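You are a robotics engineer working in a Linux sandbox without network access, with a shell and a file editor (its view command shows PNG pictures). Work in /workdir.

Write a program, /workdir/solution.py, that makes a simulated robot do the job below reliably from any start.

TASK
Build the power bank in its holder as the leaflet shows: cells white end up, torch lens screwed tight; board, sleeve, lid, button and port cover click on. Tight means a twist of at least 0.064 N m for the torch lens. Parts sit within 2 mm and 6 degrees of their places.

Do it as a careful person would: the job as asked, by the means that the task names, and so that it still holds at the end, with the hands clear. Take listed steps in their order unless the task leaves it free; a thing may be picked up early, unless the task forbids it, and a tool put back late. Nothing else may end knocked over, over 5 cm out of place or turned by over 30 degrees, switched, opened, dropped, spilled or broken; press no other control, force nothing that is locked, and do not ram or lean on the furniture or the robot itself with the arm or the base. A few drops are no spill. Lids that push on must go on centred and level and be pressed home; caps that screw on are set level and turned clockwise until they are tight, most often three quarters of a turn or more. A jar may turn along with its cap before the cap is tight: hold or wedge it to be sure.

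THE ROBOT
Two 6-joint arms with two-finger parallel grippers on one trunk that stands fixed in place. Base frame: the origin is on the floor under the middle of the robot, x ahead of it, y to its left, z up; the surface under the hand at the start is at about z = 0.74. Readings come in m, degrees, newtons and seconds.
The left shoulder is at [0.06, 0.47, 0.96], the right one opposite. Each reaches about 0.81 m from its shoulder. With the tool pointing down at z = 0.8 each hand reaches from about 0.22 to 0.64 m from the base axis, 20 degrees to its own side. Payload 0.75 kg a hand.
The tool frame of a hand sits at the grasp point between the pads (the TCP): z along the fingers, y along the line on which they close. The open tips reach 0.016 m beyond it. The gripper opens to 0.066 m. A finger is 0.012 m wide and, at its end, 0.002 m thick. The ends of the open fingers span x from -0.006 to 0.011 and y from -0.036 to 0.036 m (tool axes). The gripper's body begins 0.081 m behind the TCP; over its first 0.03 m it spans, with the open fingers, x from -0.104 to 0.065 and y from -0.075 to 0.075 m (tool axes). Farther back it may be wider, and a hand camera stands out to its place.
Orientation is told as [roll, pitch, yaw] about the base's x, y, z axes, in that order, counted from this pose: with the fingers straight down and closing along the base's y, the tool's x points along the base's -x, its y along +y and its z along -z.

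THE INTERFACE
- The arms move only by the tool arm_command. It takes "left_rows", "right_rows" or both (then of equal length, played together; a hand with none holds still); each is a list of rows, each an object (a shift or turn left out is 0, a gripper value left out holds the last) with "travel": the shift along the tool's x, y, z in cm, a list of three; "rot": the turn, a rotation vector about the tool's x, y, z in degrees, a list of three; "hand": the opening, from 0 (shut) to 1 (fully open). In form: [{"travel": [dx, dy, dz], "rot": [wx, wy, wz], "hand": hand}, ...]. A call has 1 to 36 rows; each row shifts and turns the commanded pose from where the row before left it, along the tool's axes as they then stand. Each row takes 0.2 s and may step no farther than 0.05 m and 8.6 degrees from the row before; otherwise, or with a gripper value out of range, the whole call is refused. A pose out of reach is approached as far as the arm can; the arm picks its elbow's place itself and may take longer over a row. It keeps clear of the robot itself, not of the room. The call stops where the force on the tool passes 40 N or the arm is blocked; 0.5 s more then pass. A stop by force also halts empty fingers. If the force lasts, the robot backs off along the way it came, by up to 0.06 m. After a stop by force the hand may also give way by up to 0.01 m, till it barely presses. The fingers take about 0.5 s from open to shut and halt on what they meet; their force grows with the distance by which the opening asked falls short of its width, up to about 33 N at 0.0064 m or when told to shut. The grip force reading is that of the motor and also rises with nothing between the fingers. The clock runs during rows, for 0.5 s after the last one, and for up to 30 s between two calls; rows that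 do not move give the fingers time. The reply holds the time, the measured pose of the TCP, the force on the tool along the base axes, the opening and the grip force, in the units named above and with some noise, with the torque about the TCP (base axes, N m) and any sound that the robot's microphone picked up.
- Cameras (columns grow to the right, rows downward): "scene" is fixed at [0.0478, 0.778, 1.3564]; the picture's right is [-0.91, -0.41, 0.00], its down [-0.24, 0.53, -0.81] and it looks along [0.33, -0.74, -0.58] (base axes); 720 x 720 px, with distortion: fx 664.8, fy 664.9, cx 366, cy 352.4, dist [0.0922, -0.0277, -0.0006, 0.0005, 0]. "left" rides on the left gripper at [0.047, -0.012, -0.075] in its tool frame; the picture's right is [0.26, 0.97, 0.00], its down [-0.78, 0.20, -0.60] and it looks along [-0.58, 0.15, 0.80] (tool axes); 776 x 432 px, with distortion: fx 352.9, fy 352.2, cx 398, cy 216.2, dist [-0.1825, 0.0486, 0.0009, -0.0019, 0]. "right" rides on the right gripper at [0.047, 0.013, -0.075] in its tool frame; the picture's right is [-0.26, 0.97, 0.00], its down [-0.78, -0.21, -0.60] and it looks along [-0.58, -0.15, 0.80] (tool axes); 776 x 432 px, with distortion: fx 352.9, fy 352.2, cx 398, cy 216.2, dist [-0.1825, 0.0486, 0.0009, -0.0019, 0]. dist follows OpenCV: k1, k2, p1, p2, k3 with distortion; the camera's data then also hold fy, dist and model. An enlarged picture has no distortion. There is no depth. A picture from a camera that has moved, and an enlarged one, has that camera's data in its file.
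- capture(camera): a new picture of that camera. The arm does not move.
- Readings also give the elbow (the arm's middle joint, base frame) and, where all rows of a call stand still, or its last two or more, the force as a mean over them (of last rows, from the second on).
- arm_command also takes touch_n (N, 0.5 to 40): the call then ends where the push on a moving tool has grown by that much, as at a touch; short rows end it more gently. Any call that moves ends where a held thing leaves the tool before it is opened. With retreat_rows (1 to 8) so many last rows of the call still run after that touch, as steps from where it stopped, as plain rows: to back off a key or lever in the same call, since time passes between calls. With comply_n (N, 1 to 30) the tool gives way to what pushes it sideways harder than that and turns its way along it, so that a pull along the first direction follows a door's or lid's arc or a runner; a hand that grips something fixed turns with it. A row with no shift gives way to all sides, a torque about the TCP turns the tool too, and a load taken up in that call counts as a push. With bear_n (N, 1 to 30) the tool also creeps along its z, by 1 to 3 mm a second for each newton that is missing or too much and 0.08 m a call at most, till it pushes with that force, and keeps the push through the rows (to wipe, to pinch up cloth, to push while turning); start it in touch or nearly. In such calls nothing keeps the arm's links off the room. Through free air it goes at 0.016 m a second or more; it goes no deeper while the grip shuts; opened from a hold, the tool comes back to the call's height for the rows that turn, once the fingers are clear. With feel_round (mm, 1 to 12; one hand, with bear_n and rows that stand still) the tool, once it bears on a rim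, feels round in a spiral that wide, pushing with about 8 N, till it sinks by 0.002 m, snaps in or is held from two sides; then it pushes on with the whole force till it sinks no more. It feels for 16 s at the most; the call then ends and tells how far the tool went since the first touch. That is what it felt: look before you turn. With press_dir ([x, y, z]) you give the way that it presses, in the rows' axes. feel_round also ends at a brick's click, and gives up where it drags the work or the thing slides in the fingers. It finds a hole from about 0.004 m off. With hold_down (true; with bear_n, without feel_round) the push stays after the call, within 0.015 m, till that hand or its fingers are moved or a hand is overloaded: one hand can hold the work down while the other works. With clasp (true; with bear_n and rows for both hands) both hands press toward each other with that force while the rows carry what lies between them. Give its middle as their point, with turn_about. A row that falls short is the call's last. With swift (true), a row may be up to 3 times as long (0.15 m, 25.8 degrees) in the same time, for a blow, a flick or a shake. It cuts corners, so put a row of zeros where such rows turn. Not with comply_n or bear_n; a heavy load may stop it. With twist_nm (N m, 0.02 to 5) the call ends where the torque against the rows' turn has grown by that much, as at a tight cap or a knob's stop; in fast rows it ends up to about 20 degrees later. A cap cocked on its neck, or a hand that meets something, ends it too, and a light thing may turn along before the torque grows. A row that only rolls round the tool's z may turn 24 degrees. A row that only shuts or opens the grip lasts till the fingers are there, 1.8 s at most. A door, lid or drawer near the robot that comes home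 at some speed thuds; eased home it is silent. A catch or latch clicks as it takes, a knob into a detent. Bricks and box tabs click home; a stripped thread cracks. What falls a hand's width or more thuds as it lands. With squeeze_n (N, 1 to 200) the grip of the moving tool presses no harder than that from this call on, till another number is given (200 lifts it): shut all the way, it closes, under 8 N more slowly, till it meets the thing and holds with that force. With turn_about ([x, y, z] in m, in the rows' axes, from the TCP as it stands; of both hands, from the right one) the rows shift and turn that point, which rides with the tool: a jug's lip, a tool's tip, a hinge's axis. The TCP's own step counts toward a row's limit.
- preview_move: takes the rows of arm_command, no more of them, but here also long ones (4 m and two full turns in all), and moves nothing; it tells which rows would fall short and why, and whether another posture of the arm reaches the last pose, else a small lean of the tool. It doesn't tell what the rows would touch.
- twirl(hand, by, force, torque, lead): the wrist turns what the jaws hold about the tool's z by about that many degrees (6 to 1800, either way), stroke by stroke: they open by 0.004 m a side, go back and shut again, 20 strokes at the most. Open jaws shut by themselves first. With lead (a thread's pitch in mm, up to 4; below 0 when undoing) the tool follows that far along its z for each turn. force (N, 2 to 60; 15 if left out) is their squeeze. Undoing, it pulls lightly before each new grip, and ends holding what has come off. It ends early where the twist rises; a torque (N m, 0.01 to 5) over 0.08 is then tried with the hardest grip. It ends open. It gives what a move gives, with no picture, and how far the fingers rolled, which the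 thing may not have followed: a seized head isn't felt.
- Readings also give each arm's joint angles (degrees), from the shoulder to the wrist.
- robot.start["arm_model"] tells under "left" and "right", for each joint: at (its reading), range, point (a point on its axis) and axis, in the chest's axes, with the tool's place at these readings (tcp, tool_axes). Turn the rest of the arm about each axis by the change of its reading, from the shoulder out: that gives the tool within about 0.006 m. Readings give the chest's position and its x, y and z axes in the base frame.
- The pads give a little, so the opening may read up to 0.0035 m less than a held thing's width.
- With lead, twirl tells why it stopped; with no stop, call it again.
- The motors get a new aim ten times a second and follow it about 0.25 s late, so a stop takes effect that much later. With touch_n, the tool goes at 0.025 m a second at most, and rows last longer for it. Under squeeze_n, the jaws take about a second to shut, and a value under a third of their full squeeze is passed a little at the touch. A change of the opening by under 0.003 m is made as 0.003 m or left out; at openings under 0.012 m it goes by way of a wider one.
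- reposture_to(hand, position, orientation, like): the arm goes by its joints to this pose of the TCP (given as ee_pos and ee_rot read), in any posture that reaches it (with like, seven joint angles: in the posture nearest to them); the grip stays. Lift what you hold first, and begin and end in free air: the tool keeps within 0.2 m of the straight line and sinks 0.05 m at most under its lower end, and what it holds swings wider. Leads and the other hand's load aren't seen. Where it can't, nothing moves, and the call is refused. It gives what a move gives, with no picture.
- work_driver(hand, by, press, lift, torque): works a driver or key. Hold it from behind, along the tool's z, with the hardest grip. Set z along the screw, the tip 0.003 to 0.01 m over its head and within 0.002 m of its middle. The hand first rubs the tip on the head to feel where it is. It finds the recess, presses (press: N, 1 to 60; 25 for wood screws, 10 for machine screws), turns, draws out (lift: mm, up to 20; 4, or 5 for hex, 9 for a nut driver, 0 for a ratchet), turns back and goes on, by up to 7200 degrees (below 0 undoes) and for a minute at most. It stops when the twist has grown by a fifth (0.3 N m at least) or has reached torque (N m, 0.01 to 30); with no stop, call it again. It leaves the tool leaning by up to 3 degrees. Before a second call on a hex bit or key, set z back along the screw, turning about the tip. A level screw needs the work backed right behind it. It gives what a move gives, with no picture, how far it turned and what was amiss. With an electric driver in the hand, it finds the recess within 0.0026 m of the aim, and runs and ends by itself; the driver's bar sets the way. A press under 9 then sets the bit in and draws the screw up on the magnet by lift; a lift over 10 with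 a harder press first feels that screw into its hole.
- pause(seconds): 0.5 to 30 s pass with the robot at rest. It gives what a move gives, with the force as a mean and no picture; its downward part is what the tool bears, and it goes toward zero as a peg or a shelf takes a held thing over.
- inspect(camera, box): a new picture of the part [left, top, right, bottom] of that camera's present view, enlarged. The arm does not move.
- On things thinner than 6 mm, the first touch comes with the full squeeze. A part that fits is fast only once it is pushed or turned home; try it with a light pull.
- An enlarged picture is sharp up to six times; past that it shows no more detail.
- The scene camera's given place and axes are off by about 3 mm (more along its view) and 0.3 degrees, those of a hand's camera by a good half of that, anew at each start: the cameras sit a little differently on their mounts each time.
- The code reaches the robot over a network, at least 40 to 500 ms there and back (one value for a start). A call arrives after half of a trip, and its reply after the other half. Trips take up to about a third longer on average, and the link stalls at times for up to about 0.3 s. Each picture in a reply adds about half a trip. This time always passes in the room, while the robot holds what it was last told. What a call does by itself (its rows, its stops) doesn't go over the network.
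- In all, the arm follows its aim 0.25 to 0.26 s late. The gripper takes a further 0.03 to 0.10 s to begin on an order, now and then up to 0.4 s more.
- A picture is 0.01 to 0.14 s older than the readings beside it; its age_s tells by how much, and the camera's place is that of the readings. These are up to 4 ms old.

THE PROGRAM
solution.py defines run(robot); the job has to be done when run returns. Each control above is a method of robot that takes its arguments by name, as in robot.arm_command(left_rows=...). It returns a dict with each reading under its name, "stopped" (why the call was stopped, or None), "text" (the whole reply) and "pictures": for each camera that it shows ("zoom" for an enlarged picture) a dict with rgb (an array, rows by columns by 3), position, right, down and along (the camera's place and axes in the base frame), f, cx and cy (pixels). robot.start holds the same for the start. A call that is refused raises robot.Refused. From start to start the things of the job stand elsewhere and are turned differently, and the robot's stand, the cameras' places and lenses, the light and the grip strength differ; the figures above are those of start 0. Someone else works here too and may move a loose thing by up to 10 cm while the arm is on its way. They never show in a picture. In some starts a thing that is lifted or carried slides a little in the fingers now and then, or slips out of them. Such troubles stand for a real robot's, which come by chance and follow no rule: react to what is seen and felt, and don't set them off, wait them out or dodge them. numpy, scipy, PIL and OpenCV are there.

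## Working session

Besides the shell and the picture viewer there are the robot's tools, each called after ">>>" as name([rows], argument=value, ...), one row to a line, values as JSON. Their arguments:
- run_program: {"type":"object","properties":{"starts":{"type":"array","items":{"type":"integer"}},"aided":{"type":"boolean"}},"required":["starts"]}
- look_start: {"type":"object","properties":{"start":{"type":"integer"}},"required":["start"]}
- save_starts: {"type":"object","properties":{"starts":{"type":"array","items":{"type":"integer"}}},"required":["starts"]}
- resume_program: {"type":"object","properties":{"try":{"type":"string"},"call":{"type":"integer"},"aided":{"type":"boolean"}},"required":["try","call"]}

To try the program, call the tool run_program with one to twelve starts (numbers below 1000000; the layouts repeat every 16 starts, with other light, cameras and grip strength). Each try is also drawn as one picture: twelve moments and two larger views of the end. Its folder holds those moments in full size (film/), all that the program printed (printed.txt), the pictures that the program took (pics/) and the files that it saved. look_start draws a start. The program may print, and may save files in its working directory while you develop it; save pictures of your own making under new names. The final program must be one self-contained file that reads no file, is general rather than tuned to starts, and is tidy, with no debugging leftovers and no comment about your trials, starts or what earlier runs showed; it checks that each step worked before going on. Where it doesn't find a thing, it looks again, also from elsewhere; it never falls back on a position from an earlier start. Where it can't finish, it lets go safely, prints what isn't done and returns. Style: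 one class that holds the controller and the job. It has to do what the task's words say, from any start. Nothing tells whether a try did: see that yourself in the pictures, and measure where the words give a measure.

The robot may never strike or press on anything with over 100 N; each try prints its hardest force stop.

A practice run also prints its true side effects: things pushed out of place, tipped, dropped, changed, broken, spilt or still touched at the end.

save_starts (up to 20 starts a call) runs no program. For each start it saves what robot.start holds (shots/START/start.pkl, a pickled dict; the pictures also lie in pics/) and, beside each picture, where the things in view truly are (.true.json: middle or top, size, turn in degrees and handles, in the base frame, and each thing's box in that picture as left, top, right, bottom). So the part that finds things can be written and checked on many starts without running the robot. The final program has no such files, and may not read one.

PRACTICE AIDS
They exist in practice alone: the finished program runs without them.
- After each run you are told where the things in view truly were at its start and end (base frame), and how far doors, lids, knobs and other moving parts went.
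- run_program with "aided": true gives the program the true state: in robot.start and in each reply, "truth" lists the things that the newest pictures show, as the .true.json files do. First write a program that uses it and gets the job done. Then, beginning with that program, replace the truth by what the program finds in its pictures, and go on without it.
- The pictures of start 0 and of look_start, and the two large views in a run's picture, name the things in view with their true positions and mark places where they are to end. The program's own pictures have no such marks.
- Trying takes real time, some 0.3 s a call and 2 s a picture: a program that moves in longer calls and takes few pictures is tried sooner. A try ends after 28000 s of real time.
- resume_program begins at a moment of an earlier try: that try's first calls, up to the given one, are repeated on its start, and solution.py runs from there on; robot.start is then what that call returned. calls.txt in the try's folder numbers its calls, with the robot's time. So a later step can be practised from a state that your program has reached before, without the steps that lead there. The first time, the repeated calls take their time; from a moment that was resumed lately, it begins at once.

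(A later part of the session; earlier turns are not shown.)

>>> run_program(starts=[184,185,186,187,188,189,190,191,192,193,194,195])

```text
start 184: the program ran to its end; ended at 1429 s after 872 calls; force stops 0; side effects: none; picture: runs/043_start184/film.png
truly, at the start (base frame, m): blue contact plate middle [0.34, -0.206, 0.752], turned -90.0 degrees; deep cell frame middle [0.386, -0.053, 0.752], turned -120.0 degrees; round cell middle [0.572, 0.223, 0.772], turned -5.0 degrees; round cell middle [0.471, 0.164, 0.776], turned -89.0 degrees; round cell middle [0.472, 0.128, 0.776], turned -89.0 degrees; round cell middle [0.472, 0.092, 0.776], turned -89.0 degrees; round cell middle [0.547, 0.092, 0.772], turned 13.0 degrees; round cell middle [0.304, 0.239, 0.772], turned 127.0 degrees; round cell middle [0.404, 0.164, 0.772], turned -21.0 degrees; round cell middle [0.434, 0.127, 0.776], turned -89.0 degrees; round cell middle [0.434, 0.091, 0.776], turned -89.0 degrees; round cell middle [0.435, 0.055, 0.776], turned -89.0 degrees; shallow cell frame middle [0.329, -0.371, 0.746], turned 61.0 degrees; red contact plate middle [0.428, -0.207, 0.756], turned -90.0 degrees; charger board middle [0.516, -0.207, 0.754], turned -90.0 degrees; power bank sleeve middle [0.619, -0.44, 0.781], turned 61.0 degrees
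truly, at the end (base frame, m): power bank sleeve middle [0.478, -0.05, 0.793], turned 90.0 degrees; power bank lid middle [0.478, -0.05, 0.839], turned -90.0 degrees; power button middle [0.478, -0.038, 0.844], turned -71.0 degrees; port cover middle [0.478, -0.085, 0.844], turned 90.0 degrees; torch lens middle [0.478, -0.012, 0.85], turned 110.0 degrees; display rest middle [0.438, 0.41, 0.745], turned -90.0 degrees; cracked display middle [0.493, 0.448, 0.753], turned -90.0 degrees; mended phone middle [0.378, -0.585, 0.748], turned -86.0 degrees; plate rest middle [0.428, -0.207, 0.745], turned -90.0 degrees; travel charger middle [0.508, -0.585, 0.751], turned -98.0 degrees; return box left front ear middle [0.379, -0.675, 0.741], turned to -0.0 degrees (shut 90.0, open 0.0); return box left side middle [0.466, -0.675, 0.741], turned to 0.0 degrees (shut 90.0, open 0.0); cell rack middle [0.447, 0.125, 0.749], turned -89.0 degrees; button phone leaflet middle [0.687, 0.57, 0.873], turned -90.0 degrees; return box left back ear middle [0.551, -0.675, 0.741], turned to 0.0 degrees (shut 90.0, open 0.0)
truly, parts that move: return box left front ear turns from 90 (shut) to 0 (open) degrees: -0 at the start, -0 to -0 on the way, -0 at the end; return box left side turns from 90 (shut) to 0 (open) degrees: 0 at the start, 0 to 0 on the way, 0 at the end; return box left back ear turns from 90 (shut) to 0 (open) degrees: 0 at the start, 0 to 0 on the way, 0 at the end
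Trying again: the shallow isn't where it should be.
The power bank is built.

start 185: the program ran to its end; ended at 1539 s after 875 calls; force stops 0; side effects: none; picture: runs/043_start185/film.png
truly, at the start (base frame, m): blue contact plate middle [0.35, -0.075, 0.752], turned -90.0 degrees; deep cell frame middle [0.299, 0.122, 0.752], turned -91.0 degrees; round cell middle [0.502, 0.377, 0.776], turned -91.0 degrees; round cell middle [0.501, 0.341, 0.776], turned -91.0 degrees; round cell middle [0.5, 0.305, 0.776], turned -91.0 degrees; round cell middle [0.55, 0.268, 0.772], turned 168.0 degrees; round cell middle [0.557, 0.089, 0.772], turned 131.0 degrees; round cell middle [0.327, 0.446, 0.772], turned -178.0 degrees; round cell middle [0.384, 0.224, 0.772], turned -102.0 degrees; round cell middle [0.462, 0.306, 0.776], turned -91.0 degrees; round cell middle [0.462, 0.27, 0.776], turned -91.0 degrees; round cell middle [0.375, 0.103, 0.772], turned -36.0 degrees; shallow cell frame middle [0.42, -0.243, 0.746], turned 161.0 degrees; red contact plate middle [0.438, -0.075, 0.756], turned -90.0 degrees; charger board middle [0.556, -0.192, 0.747], turned 20.0 degrees; power bank sleeve middle [0.64, -0.272, 0.781], turned -178.0 degrees
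truly, at the end (base frame, m): power bank sleeve middle [0.478, 0.1, 0.793], turned -90.0 degrees; power bank lid middle [0.478, 0.1, 0.839], turned -90.0 degrees; power button middle [0.478, 0.112, 0.844], turned -115.0 degrees; port cover middle [0.478, 0.065, 0.844], turned 90.0 degrees; torch lens middle [0.478, 0.138, 0.85], turned 62.0 degrees; mended phone middle [0.378, -0.435, 0.748], turned -86.0 degrees; return box left front ear middle [0.379, -0.525, 0.741], turned to -0.0 degrees (shut 90.0, open 0.0); cell rack middle [0.474, 0.307, 0.749], turned -91.0 degrees; return box left side middle [0.466, -0.525, 0.741], turned to 0.0 degrees (shut 90.0, open 0.0); display rest middle [0.438, 0.56, 0.745], turned -90.0 degrees; cracked display middle [0.493, 0.598, 0.753], turned -90.0 degrees; return box inner wall middle [0.328, -0.66, 0.741], turned to -0.0 degrees (shut 90.0, open 0.0); return box wall top middle [0.354, -0.66, 0.741], turned to -0.0 degrees (shut 90.0, open 0.0); return box front wall middle [0.381, -0.66, 0.741], turned to -0.0 degrees (shut 90.0, open 0.0); return box left back ear middle [0.551, -0.525, 0.741], turned to 0.0 degrees (shut 90.0, open 0.0); return box middle [0.466, -0.66, 0.741], turned -90.0 degrees
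truly, parts that move: return box left front ear turns from 90 (shut) to 0 (open) degrees: -0 at the start, -0 to -0 on the way, -0 at the end; return box left side turns from 90 (shut) to 0 (open) degrees: 0 at the start, 0 to 0 on the way, 0 at the end; return box inner wall turns from 90 (shut) to 0 (open) degrees: -0 at the start, -0 to -0 on the way, -0 at the end; return box wall top turns from 90 (shut) to 0 (open) degrees: -0 at the start, -0 to -0 on the way, -0 at the end; return box front wall turns from 90 (shut) to 0 (open) degrees: -0 at the start, -0 to -0 on the way, -0 at the end; return box left back ear turns from 90 (shut) to 0 (open) degrees: 0 at the start, 0 to 0 on the way, 0 at the end
Trying again: the sleeve doesn't go on.
Trying again: the fingers don't get round the button.
The power bank is built.

start 186: the program ran to its end; ended at 1421 s after 837 calls; force stops 0; side effects: none; picture: runs/043_start186/film.png
truly, at the start (base frame, m): blue contact plate middle [0.455, -0.047, 0.752], turned -89.0 degrees; deep cell frame middle [0.473, 0.113, 0.752], turned -102.0 degrees; round cell middle [0.647, 0.409, 0.776], turned -107.0 degrees; round cell middle [0.636, 0.374, 0.776], turned -107.0 degrees; round cell middle [0.626, 0.34, 0.776], turned -107.0 degrees; round cell middle [0.615, 0.305, 0.776], turned -107.0 degrees; round cell middle [0.632, 0.205, 0.772], turned -122.0 degrees; round cell middle [0.505, 0.386, 0.772], turned 137.0 degrees; round cell middle [0.482, 0.241, 0.772], turned 146.0 degrees; round cell middle [0.589, 0.351, 0.776], turned -107.0 degrees; round cell middle [0.579, 0.317, 0.776], turned -107.0 degrees; round cell middle [0.463, 0.198, 0.772], turned -92.0 degrees; shallow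 cell frame middle [0.457, -0.241, 0.746], turned 160.0 degrees; red contact plate middle [0.543, -0.046, 0.756], turned -89.0 degrees; charger board middle [0.631, -0.045, 0.754], turned -89.0 degrees; power bank sleeve middle [0.666, -0.252, 0.781], turned 15.0 degrees
truly, at the end (base frame, m): power bank sleeve middle [0.578, 0.1, 0.793], turned -90.0 degrees; power bank lid middle [0.578, 0.1, 0.839], turned -90.0 degrees; power button middle [0.578, 0.112, 0.844], turned 69.0 degrees; port cover middle [0.577, 0.065, 0.844], turned -91.0 degrees; torch lens middle [0.578, 0.138, 0.85], turned -50.0 degrees; mended phone middle [0.478, -0.435, 0.748], turned -86.0 degrees; return box left front ear middle [0.479, -0.525, 0.741], turned to -0.0 degrees (shut 90.0, open 0.0); display rest middle [0.538, 0.56, 0.745], turned -90.0 degrees; return box inner wall middle [0.428, -0.66, 0.741], turned to -0.0 degrees (shut 90.0, open 0.0); return box left side middle [0.566, -0.525, 0.741], turned to 0.0 degrees (shut 90.0, open 0.0); cell rack middle [0.599, 0.348, 0.749], turned -108.0 degrees; return box wall top middle [0.454, -0.66, 0.741], turned to -0.0 degrees (shut 90.0, open 0.0); travel charger middle [0.608, -0.435, 0.751], turned -98.0 degrees; return box front wall middle [0.481, -0.66, 0.741], turned to -0.0 degrees (shut 90.0, open 0.0); cracked display middle [0.593, 0.598, 0.753], turned -90.0 degrees; return box middle [0.566, -0.66, 0.741], turned -90.0 degrees
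truly, parts that move: return box left front ear turns from 90 (shut) to 0 (open) degrees: -0 at the start, -0 to -0 on the way, -0 at the end; return box inner wall turns from 90 (shut) to 0 (open) degrees: -0 at the start, -0 to -0 on the way, -0 at the end; return box left side turns from 90 (shut) to 0 (open) degrees: 0 at the start, 0 to 0 on the way, 0 at the end; return box wall top turns from 90 (shut) to 0 (open) degrees: -0 at the start, -0 to -0 on the way, -0 at the end; return box front wall turns from 90 (shut) to 0 (open) degrees: -0 at the start, -0 to -0 on the way, -0 at the end
The power bank is built.

start 187: the program ran to its end; ended at 1011 s after 585 calls; force stops 0; side effects: none; picture: runs/043_start187/film.png
truly, at the start (base frame, m): blue contact plate middle [0.45, -0.025, 0.752], turned -90.0 degrees; deep cell frame middle [0.489, 0.168, 0.752], turned 115.0 degrees; round cell middle [0.645, 0.394, 0.776], turned -104.0 degrees; round cell middle [0.637, 0.359, 0.776], turned -104.0 degrees; round cell middle [0.628, 0.324, 0.776], turned -104.0 degrees; round cell middle [0.619, 0.289, 0.776], turned -104.0 degrees; round cell middle [0.61, 0.254, 0.776], turned -104.0 degrees; round cell middle [0.499, 0.491, 0.772], turned -122.0 degrees; round cell middle [0.458, 0.315, 0.772], turned -57.0 degrees; round cell middle [0.591, 0.334, 0.776], turned -104.0 degrees; round cell middle [0.582, 0.299, 0.776], turned -104.0 degrees; round cell middle [0.573, 0.264, 0.776], turned -104.0 degrees; shallow cell frame middle [0.452, -0.274, 0.746], turned -62.0 degrees; red contact plate middle [0.538, -0.025, 0.756], turned -90.0 degrees; charger board middle [0.44, -0.149, 0.747], turned -60.0 degrees; power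 bank sleeve middle [0.719, -0.163, 0.781], turned -177.0 degrees
truly, at the end (base frame, m): deep cell frame middle [0.577, 0.151, 0.762], turned 90.0 degrees; round cell middle [0.566, 0.172, 0.783], turned -147.0 degrees; round cell middle [0.567, 0.151, 0.783], turned 174.0 degrees; round cell middle [0.588, 0.109, 0.783], turned -134.0 degrees; round cell middle [0.566, 0.193, 0.783], turned -168.0 degrees; round cell middle [0.566, 0.13, 0.783], turned -76.0 degrees; round cell middle [0.567, 0.109, 0.783], turned -120.0 degrees; shallow cell frame middle [0.577, 0.151, 0.813], turned -90.0 degrees; red contact plate middle [0.576, 0.152, 0.821], turned -90.0 degrees; charger board middle [0.576, 0.152, 0.829], turned -90.0 degrees; power bank sleeve middle [0.652, -0.104, 0.773], turned -154.0 degrees; power bank lid middle [0.586, -0.219, 0.751], turned -95.0 degrees; power button middle [0.497, 0.339, 0.745], turned -86.0 degrees; port cover middle [0.389, 0.07, 0.744], turned -22.0 degrees; torch lens middle [0.484, 0.393, 0.746], turned -75.0 degrees; mended phone middle [0.478, -0.385, 0.748], turned -86.0 degrees
Trying again: the shallow slipped in the fingers.
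Trying again: the sleeve slipped in the fingers.
Trying again: no hand can bring the sleeve to its place.
Trying again: no hand can bring the sleeve to its place.
Trying again: no hand can bring the sleeve to its place.
Trying again: no hand can bring the sleeve to its place.
Trying again: no hand can bring the sleeve to its place.
Trying again: no hand can bring the sleeve to its place.
Trying again: no hand can bring the sleeve to its place.
Giving up: the sleeve couldn't be fitted. Not fitted: sleeve, lid, lens, cover, button.

start 188: the program ran to its end; ended at 1173 s after 624 calls; force stops 13, the hardest at 58 N; side effects: none; picture: runs/043_start188/film.png
truly, at the start (base frame, m): blue contact plate middle [0.35, -0.075, 0.752], turned -90.0 degrees; deep cell frame middle [0.363, 0.085, 0.752], turned 92.0 degrees; round cell middle [0.507, 0.377, 0.776], turned -90.0 degrees; round cell middle [0.507, 0.341, 0.776], turned -90.0 degrees; round cell middle [0.507, 0.305, 0.776], turned -90.0 degrees; round cell middle [0.558, 0.243, 0.772], turned 38.0 degrees; round cell middle [0.554, 0.074, 0.772], turned 131.0 degrees; round cell middle [0.377, 0.257, 0.772], turned -137.0 degrees; round cell middle [0.469, 0.341, 0.776], turned -90.0 degrees; round cell middle [0.469, 0.305, 0.776], turned -90.0 degrees; round cell middle [0.469, 0.269, 0.776], turned -90.0 degrees; round cell middle [0.369, 0.193, 0.772], turned 174.0 degrees; shallow cell frame middle [0.35, -0.225, 0.746], turned 85.0 degrees; red contact plate middle [0.438, -0.075, 0.756], turned -90.0 degrees; charger board middle [0.526, -0.075, 0.754], turned -90.0 degrees; power bank sleeve middle [0.636, -0.215, 0.781], turned 119.0 degrees
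truly, at the end (base frame, m): deep cell frame middle [0.477, 0.101, 0.762], turned 90.0 degrees; round cell middle [0.639, 0.476, 0.749], turned -154.0 degrees; round cell middle [0.466, 0.122, 0.783], turned -55.0 degrees; round cell middle [0.467, 0.079, 0.783], turned -112.0 degrees; round cell middle [0.488, 0.101, 0.783], turned 8.0 degrees; round cell middle [0.488, 0.059, 0.783], turned 132.0 degrees; round cell middle [0.487, 0.143, 0.783], turned 169.0 degrees; round cell middle [0.467, 0.101, 0.783], turned -126.0 degrees; round cell middle [0.467, 0.059, 0.783], turned -34.0 degrees; round cell middle [0.487, 0.122, 0.783], turned -120.0 degrees; round cell middle [0.488, 0.08, 0.783], turned 141.0 degrees; shallow cell frame middle [0.35, -0.225, 0.746], turned 85.0 degrees; red contact plate middle [0.438, -0.075, 0.756], turned -90.0 degrees; charger board middle [0.526, -0.075, 0.754], turned -90.0 degrees; power bank sleeve middle [0.636, -0.215, 0.781], turned 119.0 degrees; power bank lid middle [0.471, -0.29, 0.751], turned -47.0 degrees
Trying again: the cell slipped in the fingers.
Trying again: the cell slipped in the fingers.
Trying again: the cell slipped in the fingers.
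Trying again: the cell isn't where it should be.
Trying again: the left hand is blocked.
Trying again: the left hand is blocked.
Trying again: the left hand is blocked.
Trying again: the left hand is blocked.
Trying again: the left hand is blocked.
Trying again: the left hand is blocked.
Giving up: the cell couldn't be fitted. Not fitted: cell, shallow, red, board, sleeve, lid, lens, cover, button.

start 189: the program ran to its end; ended at 1339 s after 795 calls; force stops 0; side effects: none; picture: runs/043_start189/film.png
truly, at the start (base frame, m): blue contact plate middle [0.278, -0.002, 0.752], turned -92.0 degrees; deep cell frame middle [0.297, 0.143, 0.752], turned 23.0 degrees; round cell middle [0.48, 0.477, 0.772], turned 162.0 degrees; round cell middle [0.457, 0.391, 0.776], turned -90.0 degrees; round cell middle [0.457, 0.355, 0.776], turned -90.0 degrees; round cell middle [0.457, 0.319, 0.776], turned -90.0 degrees; round cell middle [0.345, 0.284, 0.772], turned 148.0 degrees; round cell middle [0.263, 0.381, 0.772], turned 139.0 degrees; round cell middle [0.271, 0.321, 0.772], turned -167.0 degrees; round cell middle [0.296, 0.257, 0.772], turned 140.0 degrees; round cell middle [0.419, 0.319, 0.776], turned -90.0 degrees; round cell middle [0.419, 0.283, 0.776], turned -90.0 degrees; shallow cell frame middle [0.31, -0.151, 0.746], turned 158.0 degrees; red contact plate middle [0.366, -0.005, 0.756], turned -92.0 degrees; charger board middle [0.431, 0.007, 0.752], turned -98.0 degrees; power bank sleeve middle [0.478, -0.246, 0.781], turned -138.0 degrees
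truly, at the end (base frame, m): power bank sleeve middle [0.428, 0.15, 0.793], turned -90.0 degrees; power bank lid middle [0.428, 0.15, 0.839], turned -90.0 degrees; power button middle [0.428, 0.162, 0.844], turned 55.0 degrees; port cover middle [0.428, 0.115, 0.844], turned 90.0 degrees; torch lens middle [0.428, 0.188, 0.85], turned -87.0 degrees; mended phone middle [0.328, -0.385, 0.748], turned -86.0 degrees; return box left front ear middle [0.329, -0.475, 0.741], turned to -0.0 degrees (shut 90.0, open 0.0); cell rack middle [0.429, 0.359, 0.749], turned -92.0 degrees; return box left side middle [0.416, -0.475, 0.741], turned to 0.0 degrees (shut 90.0, open 0.0); travel charger middle [0.458, -0.385, 0.751], turned -98.0 degrees; return box left back ear middle [0.501, -0.475, 0.741], turned to 0.0 degrees (shut 90.0, open 0.0); return box front wall middle [0.331, -0.61, 0.741], turned to -0.0 degrees (shut 90.0, open 0.0); return box wall top middle [0.304, -0.61, 0.741], turned to -0.0 degrees (shut 90.0, open 0.0); display rest middle [0.388, 0.61, 0.745], turned -90.0 degrees; return box middle [0.416, -0.61, 0.741], turned -90.0 degrees; cracked display middle [0.443, 0.648, 0.753], turned -90.0 degrees
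truly, parts that move: return box left front ear turns from 90 (shut) to 0 (open) degrees: -0 at the start, -0 to -0 on the way, -0 at the end; return box left side turns from 90 (shut) to 0 (open) degrees: 0 at the start, 0 to 0 on the way, 0 at the end; return box left back ear turns from 90 (shut) to 0 (open) degrees: 0 at the start, 0 to 0 on the way, 0 at the end; return box front wall turns from 90 (shut) to 0 (open) degrees: -0 at the start, -0 to -0 on the way, -0 at the end; return box wall top turns from 90 (shut) to 0 (open) degrees: -0 at the start, -0 to -0 on the way, -0 at the end
Trying again: the cell slipped in the fingers.
The power bank is built.

start 190: the program ran to its end; ended at 1412 s after 777 calls; force stops 0; side effects: none; picture: runs/043_start190/film.png
truly, at the start (base frame, m): blue contact plate middle [0.28, -0.102, 0.752], turned -91.0 degrees; deep cell frame middle [0.285, 0.243, 0.752], turned -163.0 degrees; round cell middle [0.457, 0.327, 0.776], turned -90.0 degrees; round cell middle [0.457, 0.291, 0.776], turned -90.0 degrees; round cell middle [0.457, 0.255, 0.776], turned -90.0 degrees; round cell middle [0.512, 0.205, 0.772], turned 58.0 degrees; round cell middle [0.328, 0.357, 0.772], turned 7.0 degrees; round cell middle [0.373, 0.242, 0.772], turned -110.0 degrees; round cell middle [0.419, 0.255, 0.776], turned -90.0 degrees; round cell middle [0.419, 0.219, 0.776], turned -90.0 degrees; round cell middle [0.291, 0.104, 0.772], turned 172.0 degrees; shallow cell frame middle [0.301, -0.257, 0.746], turned 158.0 degrees; red contact plate middle [0.368, -0.104, 0.756], turned -91.0 degrees; charger board middle [0.456, -0.106, 0.754], turned -91.0 degrees; power bank sleeve middle [0.571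, -0.291, 0.781], turned -78.0 degrees; power bank lid middle [0.426, -0.313, 0.751], turned 114.0 degrees
truly, at the end (base frame, m): power bank sleeve middle [0.428, 0.05, 0.793], turned -90.0 degrees; power bank lid middle [0.428, 0.05, 0.839], turned -90.0 degrees; power button middle [0.428, 0.062, 0.844], turned 164.0 degrees; port cover middle [0.428, 0.015, 0.844], turned -90.0 degrees; torch lens middle [0.428, 0.088, 0.85], turned -162.0 degrees; mended phone middle [0.328, -0.485, 0.748], turned -86.0 degrees; display rest middle [0.388, 0.51, 0.745], turned -90.0 degrees; travel charger middle [0.458, -0.485, 0.751], turned -98.0 degrees; return box left front ear middle [0.329, -0.575, 0.741], turned to -0.0 degrees (shut 90.0, open 0.0); cracked display middle [0.443, 0.548, 0.753], turned -90.0 degrees; cell rack middle [0.432, 0.258, 0.749], turned -90.0 degrees; return box left side middle [0.416, -0.575, 0.741], turned to 0.0 degrees (shut 90.0, open 0.0); return box left back ear middle [0.501, -0.575, 0.741], turned to 0.0 degrees (shut 90.0, open 0.0); return box front wall middle [0.331, -0.71, 0.741], turned to -0.0 degrees (shut 90.0, open 0.0); return box wall top middle [0.304, -0.71, 0.741], turned to -0.0 degrees (shut 90.0, open 0.0); return box inner wall middle [0.278, -0.71, 0.741], turned to -0.0 degrees (shut 90.0, open 0.0)
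truly, parts that move: return box left front ear turns from 90 (shut) to 0 (open) degrees: -0 at the start, -0 to -0 on the way, -0 at the end; return box left side turns from 90 (shut) to 0 (open) degrees: 0 at the start, 0 to 0 on the way, 0 at the end; return box left back ear turns from 90 (shut) to 0 (open) degrees: 0 at the start, 0 to 0 on the way, 0 at the end; return box front wall turns from 90 (shut) to 0 (open) degrees: -0 at the start, -0 to -0 on the way, -0 at the end; return box wall top turns from 90 (shut) to 0 (open) degrees: -0 at the start, -0 to -0 on the way, -0 at the end; return box inner wall turns from 90 (shut) to 0 (open) degrees: -0 at the start, -0 to -0 on the way, -0 at the end
The power bank is built.

start 191: the program ran to its end; ended at 1483 s after 848 calls; force stops 0; side effects: none; picture: runs/043_start191/film.png
truly, at the start (base frame, m): blue contact plate middle [0.399, -0.13, 0.752], turned -91.0 degrees; deep cell frame middle [0.422, 0.188, 0.752], turned 167.0 degrees; round cell middle [0.461, 0.324, 0.772], turned 37.0 degrees; round cell middle [0.557, 0.291, 0.776], turned -90.0 degrees; round cell middle [0.557, 0.255, 0.776], turned -90.0 degrees; round cell middle [0.557, 0.219, 0.776], turned -90.0 degrees; round cell middle [0.602, 0.141, 0.772], turned 113.0 degrees; round cell middle [0.622, 0.375, 0.772], turned 106.0 degrees; round cell middle [0.519, 0.291, 0.776], turned -90.0 degrees; round cell middle [0.519, 0.255, 0.776], turned -90.0 degrees; round cell middle [0.519, 0.219, 0.776], turned -90.0 degrees; round cell middle [0.41, 0.045, 0.772], turned 83.0 degrees; shallow cell frame middle [0.362, -0.275, 0.746], turned -90.0 degrees; red contact plate middle [0.487, -0.131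, 0.756], turned -91.0 degrees; charger board middle [0.683, -0.339, 0.747], turned 77.0 degrees; power bank sleeve middle [0.568, -0.309, 0.781], turned -81.0 degrees
truly, at the end (base frame, m): power bank sleeve middle [0.528, 0.05, 0.793], turned -90.0 degrees; power bank lid middle [0.528, 0.05, 0.839], turned -90.0 degrees; power button middle [0.528, 0.062, 0.844], turned 142.0 degrees; port cover middle [0.528, 0.015, 0.844], turned -90.0 degrees; torch lens middle [0.528, 0.088, 0.85], turned 90.0 degrees; mended phone middle [0.428, -0.485, 0.748], turned -86.0 degrees; display rest middle [0.488, 0.51, 0.745], turned -90.0 degrees; return box left front ear middle [0.429, -0.575, 0.741], turned to -0.0 degrees (shut 90.0, open 0.0); travel charger middle [0.558, -0.485, 0.751], turned -98.0 degrees; cell rack middle [0.532, 0.258, 0.749], turned -90.0 degrees; cracked display middle [0.543, 0.548, 0.753], turned -90.0 degrees; return box left side middle [0.516, -0.575, 0.741], turned to 0.0 degrees (shut 90.0, open 0.0); keypad middle [0.493, 0.67, 0.771], turned -90.0 degrees; return box inner wall middle [0.378, -0.71, 0.741], turned to -0.0 degrees (shut 90.0, open 0.0); front cover middle [0.518, 0.67, 0.768], turned -90.0 degrees; return box wall top middle [0.404, -0.71, 0.741], turned to -0.0 degrees (shut 90.0, open 0.0)
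truly, parts that move: return box left front ear turns from 90 (shut) to 0 (open) degrees: -0 at the start, -0 to -0 on the way, -0 at the end; return box left side turns from 90 (shut) to 0 (open) degrees: 0 at the start, 0 to 0 on the way, 0 at the end; return box inner wall turns from 90 (shut) to 0 (open) degrees: -0 at the start, -0 to -0 on the way, -0 at the end; return box wall top turns from 90 (shut) to 0 (open) degrees: -0 at the start, -0 to -0 on the way, -0 at the end
Trying again: the blue slipped in the fingers.
Trying again: the blue slipped in the fingers.
The power bank is built.

start 192: the program ran to its end; ended at 1301 s after 724 calls; force stops 0; side effects: none; picture: runs/043_start192/film.png
truly, at the start (base frame, m): blue contact plate middle [0.34, -0.058, 0.752], turned -89.0 degrees; deep cell frame middle [0.35, 0.19, 0.752], turned -177.0 degrees; round cell middle [0.535, 0.416, 0.776], turned -88.0 degrees; round cell middle [0.536, 0.38, 0.776], turned -88.0 degrees; round cell middle [0.537, 0.344, 0.776], turned -88.0 degrees; round cell middle [0.538, 0.308, 0.776], turned -88.0 degrees; round cell middle [0.55, 0.151, 0.772], turned 78.0 degrees; round cell middle [0.347, 0.423, 0.772], turned -90.0 degrees; round cell middle [0.356, 0.298, 0.772], turned 173.0 degrees; round cell middle [0.499, 0.343, 0.776], turned -88.0 degrees; round cell middle [0.5, 0.307, 0.776], turned -88.0 degrees; round cell middle [0.378, 0.129, 0.772], turned 15.0 degrees; shallow cell frame middle [0.323, -0.335, 0.746], turned -71.0 degrees; red contact plate middle [0.428, -0.056, 0.756], turned -89.0 degrees; charger board middle [0.516, -0.054, 0.754], turned -89.0 degrees; power bank sleeve middle [0.536, -0.285,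 0.781], turned 13.0 degrees
truly, at the end (base frame, m): power bank sleeve middle [0.478, 0.1, 0.793], turned 90.0 degrees; power bank lid middle [0.478, 0.1, 0.839], turned -90.0 degrees; power button middle [0.478, 0.112, 0.844], turned -131.0 degrees; port cover middle [0.478, 0.065, 0.844], turned 90.0 degrees; torch lens middle [0.478, 0.138, 0.85], turned -104.0 degrees; mended phone middle [0.378, -0.435, 0.748], turned -86.0 degrees; return box left front ear middle [0.379, -0.525, 0.741], turned to -0.0 degrees (shut 90.0, open 0.0); travel charger middle [0.508, -0.435, 0.751], turned -98.0 degrees; return box left side middle [0.466, -0.525, 0.741], turned to 0.0 degrees (shut 90.0, open 0.0); display rest middle [0.438, 0.56, 0.745], turned -90.0 degrees; cell rack middle [0.51, 0.346, 0.749], turned -90.0 degrees; cracked display middle [0.493, 0.598, 0.753], turned -90.0 degrees; return box inner wall middle [0.328, -0.66, 0.741], turned to -0.0 degrees (shut 90.0, open 0.0); return box wall top middle [0.354, -0.66, 0.741], turned to -0.0 degrees (shut 90.0, open 0.0); return box left back ear middle [0.551, -0.525, 0.741], turned to 0.0 degrees (shut 90.0, open 0.0); return box front wall middle [0.381, -0.66, 0.741], turned to -0.0 degrees (shut 90.0, open 0.0)
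truly, parts that move: return box left front ear turns from 90 (shut) to 0 (open) degrees: -0 at the start, -0 to -0 on the way, -0 at the end; return box left side turns from 90 (shut) to 0 (open) degrees: 0 at the start, 0 to 0 on the way, 0 at the end; return box inner wall turns from 90 (shut) to 0 (open) degrees: -0 at the start, -0 to -0 on the way, -0 at the end; return box wall top turns from 90 (shut) to 0 (open) degrees: -0 at the start, -0 to -0 on the way, -0 at the end; return box left back ear turns from 90 (shut) to 0 (open) degrees: 0 at the start, 0 to 0 on the way, 0 at the end; return box front wall turns from 90 (shut) to 0 (open) degrees: -0 at the start, -0 to -0 on the way, -0 at the end
The power bank is built.

start 193: the program ran to its end; ended at 1839 s after 877 calls; force stops 0; side effects: none; picture: runs/043_start193/film.png
truly, at the start (base frame, m): blue contact plate middle [0.401, -0.06, 0.752], turned -94.0 degrees; deep cell frame middle [0.407, 0.142, 0.752], turned -98.0 degrees; round cell middle [0.557, 0.377, 0.776], turned -90.0 degrees; round cell middle [0.557, 0.341, 0.776], turned -90.0 degrees; round cell middle [0.557, 0.305, 0.776], turned -90.0 degrees; round cell middle [0.557, 0.269, 0.776], turned -90.0 degrees; round cell middle [0.588, 0.192, 0.772], turned 165.0 degrees; round cell middle [0.419, 0.412, 0.772], turned 161.0 degrees; round cell middle [0.458, 0.241, 0.772], turned -157.0 degrees; round cell middle [0.519, 0.305, 0.776], turned -90.0 degrees; round cell middle [0.519, 0.269, 0.776], turned -90.0 degrees; round cell middle [0.519, 0.233, 0.776], turned -90.0 degrees; shallow cell frame middle [0.442, -0.353, 0.746], turned 15.0 degrees; red contact plate middle [0.489,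 -0.066, 0.756], turned -94.0 degrees; charger board middle [0.709, -0.255, 0.747], turned 106.0 degrees; power bank sleeve middle [0.576, -0.25, 0.781], turned -75.0 degrees
truly, at the end (base frame, m): power bank sleeve middle [0.528, 0.1, 0.793], turned 90.0 degrees; power bank lid middle [0.528, 0.1, 0.839], turned -90.0 degrees; power button middle [0.528, 0.112, 0.844], turned 87.0 degrees; port cover middle [0.528, 0.065, 0.844], turned 90.0 degrees; torch lens middle [0.528, 0.138, 0.85], turned -100.0 degrees; mended phone middle [0.428, -0.435, 0.748], turned -86.0 degrees; return box left front ear middle [0.429, -0.525, 0.741], turned to -0.0 degrees (shut 90.0, open 0.0); cell rack middle [0.53, 0.307, 0.749], turned -91.0 degrees; display rest middle [0.488, 0.56, 0.745], turned -90.0 degrees; return box left side middle [0.516, -0.525, 0.741], turned to 0.0 degrees (shut 90.0, open 0.0); travel charger middle [0.558, -0.435, 0.751], turned -98.0 degrees; return box inner wall middle [0.378, -0.66, 0.741], turned to -0.0 degrees (shut 90.0, open 0.0); return box wall top middle [0.404, -0.66, 0.741], turned to -0.0 degrees (shut 90.0, open 0.0); return box front wall middle [0.431, -0.66, 0.741], turned to -0.0 degrees (shut 90.0, open 0.0); cracked display middle [0.543, 0.598, 0.753], turned -90.0 degrees; return box left back ear middle [0.601, -0.525, 0.741], turned to 0.0 degrees (shut 90.0, open 0.0)
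truly, parts that move: return box left front ear turns from 90 (shut) to 0 (open) degrees: -0 at the start, -0 to -0 on the way, -0 at the end; return box left side turns from 90 (shut) to 0 (open) degrees: 0 at the start, 0 to 0 on the way, 0 at the end; return box inner wall turns from 90 (shut) to 0 (open) degrees: -0 at the start, -0 to -0 on the way, -0 at the end; return box wall top turns from 90 (shut) to 0 (open) degrees: -0 at the start, -0 to -0 on the way, -0 at the end; return box front wall turns from 90 (shut) to 0 (open) degrees: -0 at the start, -0 to -0 on the way, -0 at the end; return box left back ear turns from 90 (shut) to 0 (open) degrees: 0 at the start, 0 to 0 on the way, 0 at the end
Trying again: the shallow isn't where it should be.
The power bank is built.

start 194: the program ran to its end; ended at 1375 s after 888 calls; force stops 0; side effects: none; picture: runs/043_start194/film.png
truly, at the start (base frame, m): blue contact plate middle [0.3, -0.075, 0.752], turned -90.0 degrees; deep cell frame middle [0.345, 0.075, 0.752], turned -75.0 degrees; round cell middle [0.441, 0.39, 0.776], turned -87.0 degrees; round cell middle [0.443, 0.354, 0.776], turned -87.0 degrees; round cell middle [0.445, 0.318, 0.776], turned -87.0 degrees; round cell middle [0.447, 0.282, 0.776], turned -87.0 degrees; round cell middle [0.499, 0.211, 0.772], turned 57.0 degrees; round cell middle [0.278, 0.304, 0.772], turned 49.0 degrees; round cell middle [0.405, 0.352, 0.776], turned -87.0 degrees; round cell middle [0.407, 0.316, 0.776], turned -87.0 degrees; round cell middle [0.409, 0.28, 0.776], turned -87.0 degrees; round cell middle [0.359, 0.185, 0.772], turned -136.0 degrees; shallow cell frame middle [0.337, -0.236, 0.746], turned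 96.0 degrees; red contact plate middle [0.388, -0.075, 0.756], turned -90.0 degrees; charger board middle [0.486, -0.133, 0.752], turned -62.0 degrees; power bank sleeve middle [0.552, -0.269, 0.781], turned -87.0 degrees
truly, at the end (base frame, m): power bank sleeve middle [0.428, 0.1, 0.793], turned -90.0 degrees; power bank lid middle [0.428, 0.1, 0.839], turned -90.0 degrees; power button middle [0.428, 0.112, 0.844], turned 94.0 degrees; port cover middle [0.428, 0.065, 0.844], turned 90.0 degrees; torch lens middle [0.428, 0.138, 0.85], turned -114.0 degrees; mended phone middle [0.328, -0.435, 0.748], turned -86.0 degrees; return box left front ear middle [0.329, -0.525, 0.741], turned to -0.0 degrees (shut 90.0, open 0.0); travel charger middle [0.458, -0.435, 0.751], turned -98.0 degrees; cell rack middle [0.417, 0.319, 0.749], turned -87.0 degrees; return box left side middle [0.416, -0.525, 0.741], turned to 0.0 degrees (shut 90.0, open 0.0); display rest middle [0.388, 0.56, 0.745], turned -90.0 degrees; cracked display middle [0.443, 0.598, 0.753], turned -90.0 degrees; return box left back ear middle [0.501, -0.525, 0.741], turned to 0.0 degrees (shut 90.0, open 0.0); return box front wall middle [0.331, -0.66, 0.741], turned to -0.0 degrees (shut 90.0, open 0.0); return box middle [0.416, -0.66, 0.741], turned -90.0 degrees; return box left lid wing middle [0.584, -0.536, 0.741], turned to 0.0 degrees (shut 90.0, open 0.0)
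truly, parts that move: return box left front ear turns from 90 (shut) to 0 (open) degrees: -0 at the start, -0 to -0 on the way, -0 at the end; return box left side turns from 90 (shut) to 0 (open) degrees: 0 at the start, 0 to 0 on the way, 0 at the end; return box left back ear turns from 90 (shut) to 0 (open) degrees: 0 at the start, 0 to 0 on the way, 0 at the end; return box front wall turns from 90 (shut) to 0 (open) degrees: -0 at the start, -0 to -0 on the way, -0 at the end; return box left lid wing turns from 90 (shut) to 0 (open) degrees: 0 at the start, 0 to 0 on the way, 0 at the end
Trying again: the cover isn't where it should be.
The power bank is built.

start 195: the program ran to its end; ended at 1613 s after 881 calls; force stops 0; side effects: none; picture: runs/043_start195/film.png
truly, at the start (base frame, m): blue contact plate middle [0.335, -0.127, 0.752], turned -83.0 degrees; deep cell frame middle [0.363, 0.258, 0.752], turned -174.0 degrees; round cell middle [0.485, 0.394, 0.772], turned 17.0 degrees; round cell middle [0.507, 0.291, 0.776], turned -90.0 degrees; round cell middle [0.507, 0.255, 0.776], turned -90.0 degrees; round cell middle [0.507, 0.219, 0.776], turned -90.0 degrees; round cell middle [0.543, 0.14, 0.772], turned 117.0 degrees; round cell middle [0.469, 0.327, 0.776], turned -90.0 degrees; round cell middle [0.469, 0.291, 0.776], turned -90.0 degrees; round cell middle [0.469, 0.255, 0.776], turned -90.0 degrees; round cell middle [0.469, 0.219, 0.776], turned -90.0 degrees; round cell middle [0.396, 0.066, 0.772], turned 110.0 degrees; shallow cell frame middle [0.348, -0.319, 0.746], turned 114.0 degrees; red contact plate middle [0.422, -0.116, 0.756], turned -83.0 degrees; charger board middle [0.486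, -0.129, 0.752], turned 109.0 degrees; power bank sleeve middle [0.628, -0.261, 0.781], turned -90.0 degrees
truly, at the end (base frame, m): power bank sleeve middle [0.478, 0.05, 0.793], turned -90.0 degrees; power bank lid middle [0.478, 0.05, 0.839], turned -90.0 degrees; power button middle [0.478, 0.062, 0.844], turned -51.0 degrees; port cover middle [0.478, 0.015, 0.844], turned -90.0 degrees; torch lens middle [0.477, 0.088, 0.85], turned -89.0 degrees; mended phone middle [0.378, -0.485, 0.748], turned -86.0 degrees; display rest middle [0.438, 0.51, 0.745], turned -90.0 degrees; return box left front ear middle [0.379, -0.575, 0.741], turned to -0.0 degrees (shut 90.0, open 0.0); travel charger middle [0.508, -0.485, 0.751], turned -98.0 degrees; cell rack middle [0.479, 0.258, 0.749], turned -90.0 degrees; return box left side middle [0.466, -0.575, 0.741], turned to 0.0 degrees (shut 90.0, open 0.0); return box left back ear middle [0.551, -0.575, 0.741], turned to 0.0 degrees (shut 90.0, open 0.0); return box inner wall middle [0.328, -0.71, 0.741], turned to -0.0 degrees (shut 90.0, open 0.0); return box wall top middle [0.354, -0.71, 0.741], turned to -0.0 degrees (shut 90.0, open 0.0); return box front wall middle [0.381, -0.71, 0.741], turned to -0.0 degrees (shut 90.0, open 0.0); plate rest middle [0.424, -0.115, 0.745], turned -82.0 degrees
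truly, parts that move: return box left front ear turns from 90 (shut) to 0 (open) degrees: -0 at the start, -0 to -0 on the way, -0 at the end; return box left side turns from 90 (shut) to 0 (open) degrees: 0 at the start, 0 to 0 on the way, 0 at the end; return box left back ear turns from 90 (shut) to 0 (open) degrees: 0 at the start, 0 to 0 on the way, 0 at the end; return box inner wall turns from 90 (shut) to 0 (open) degrees: -0 at the start, -0 to -0 on the way, -0 at the end; return box wall top turns from 90 (shut) to 0 (open) degrees: -0 at the start, -0 to -0 on the way, -0 at the end; return box front wall turns from 90 (shut) to 0 (open) degrees: -0 at the start, -0 to -0 on the way, -0 at the end
Trying again: the board doesn't go on.
The power bank is built.
```

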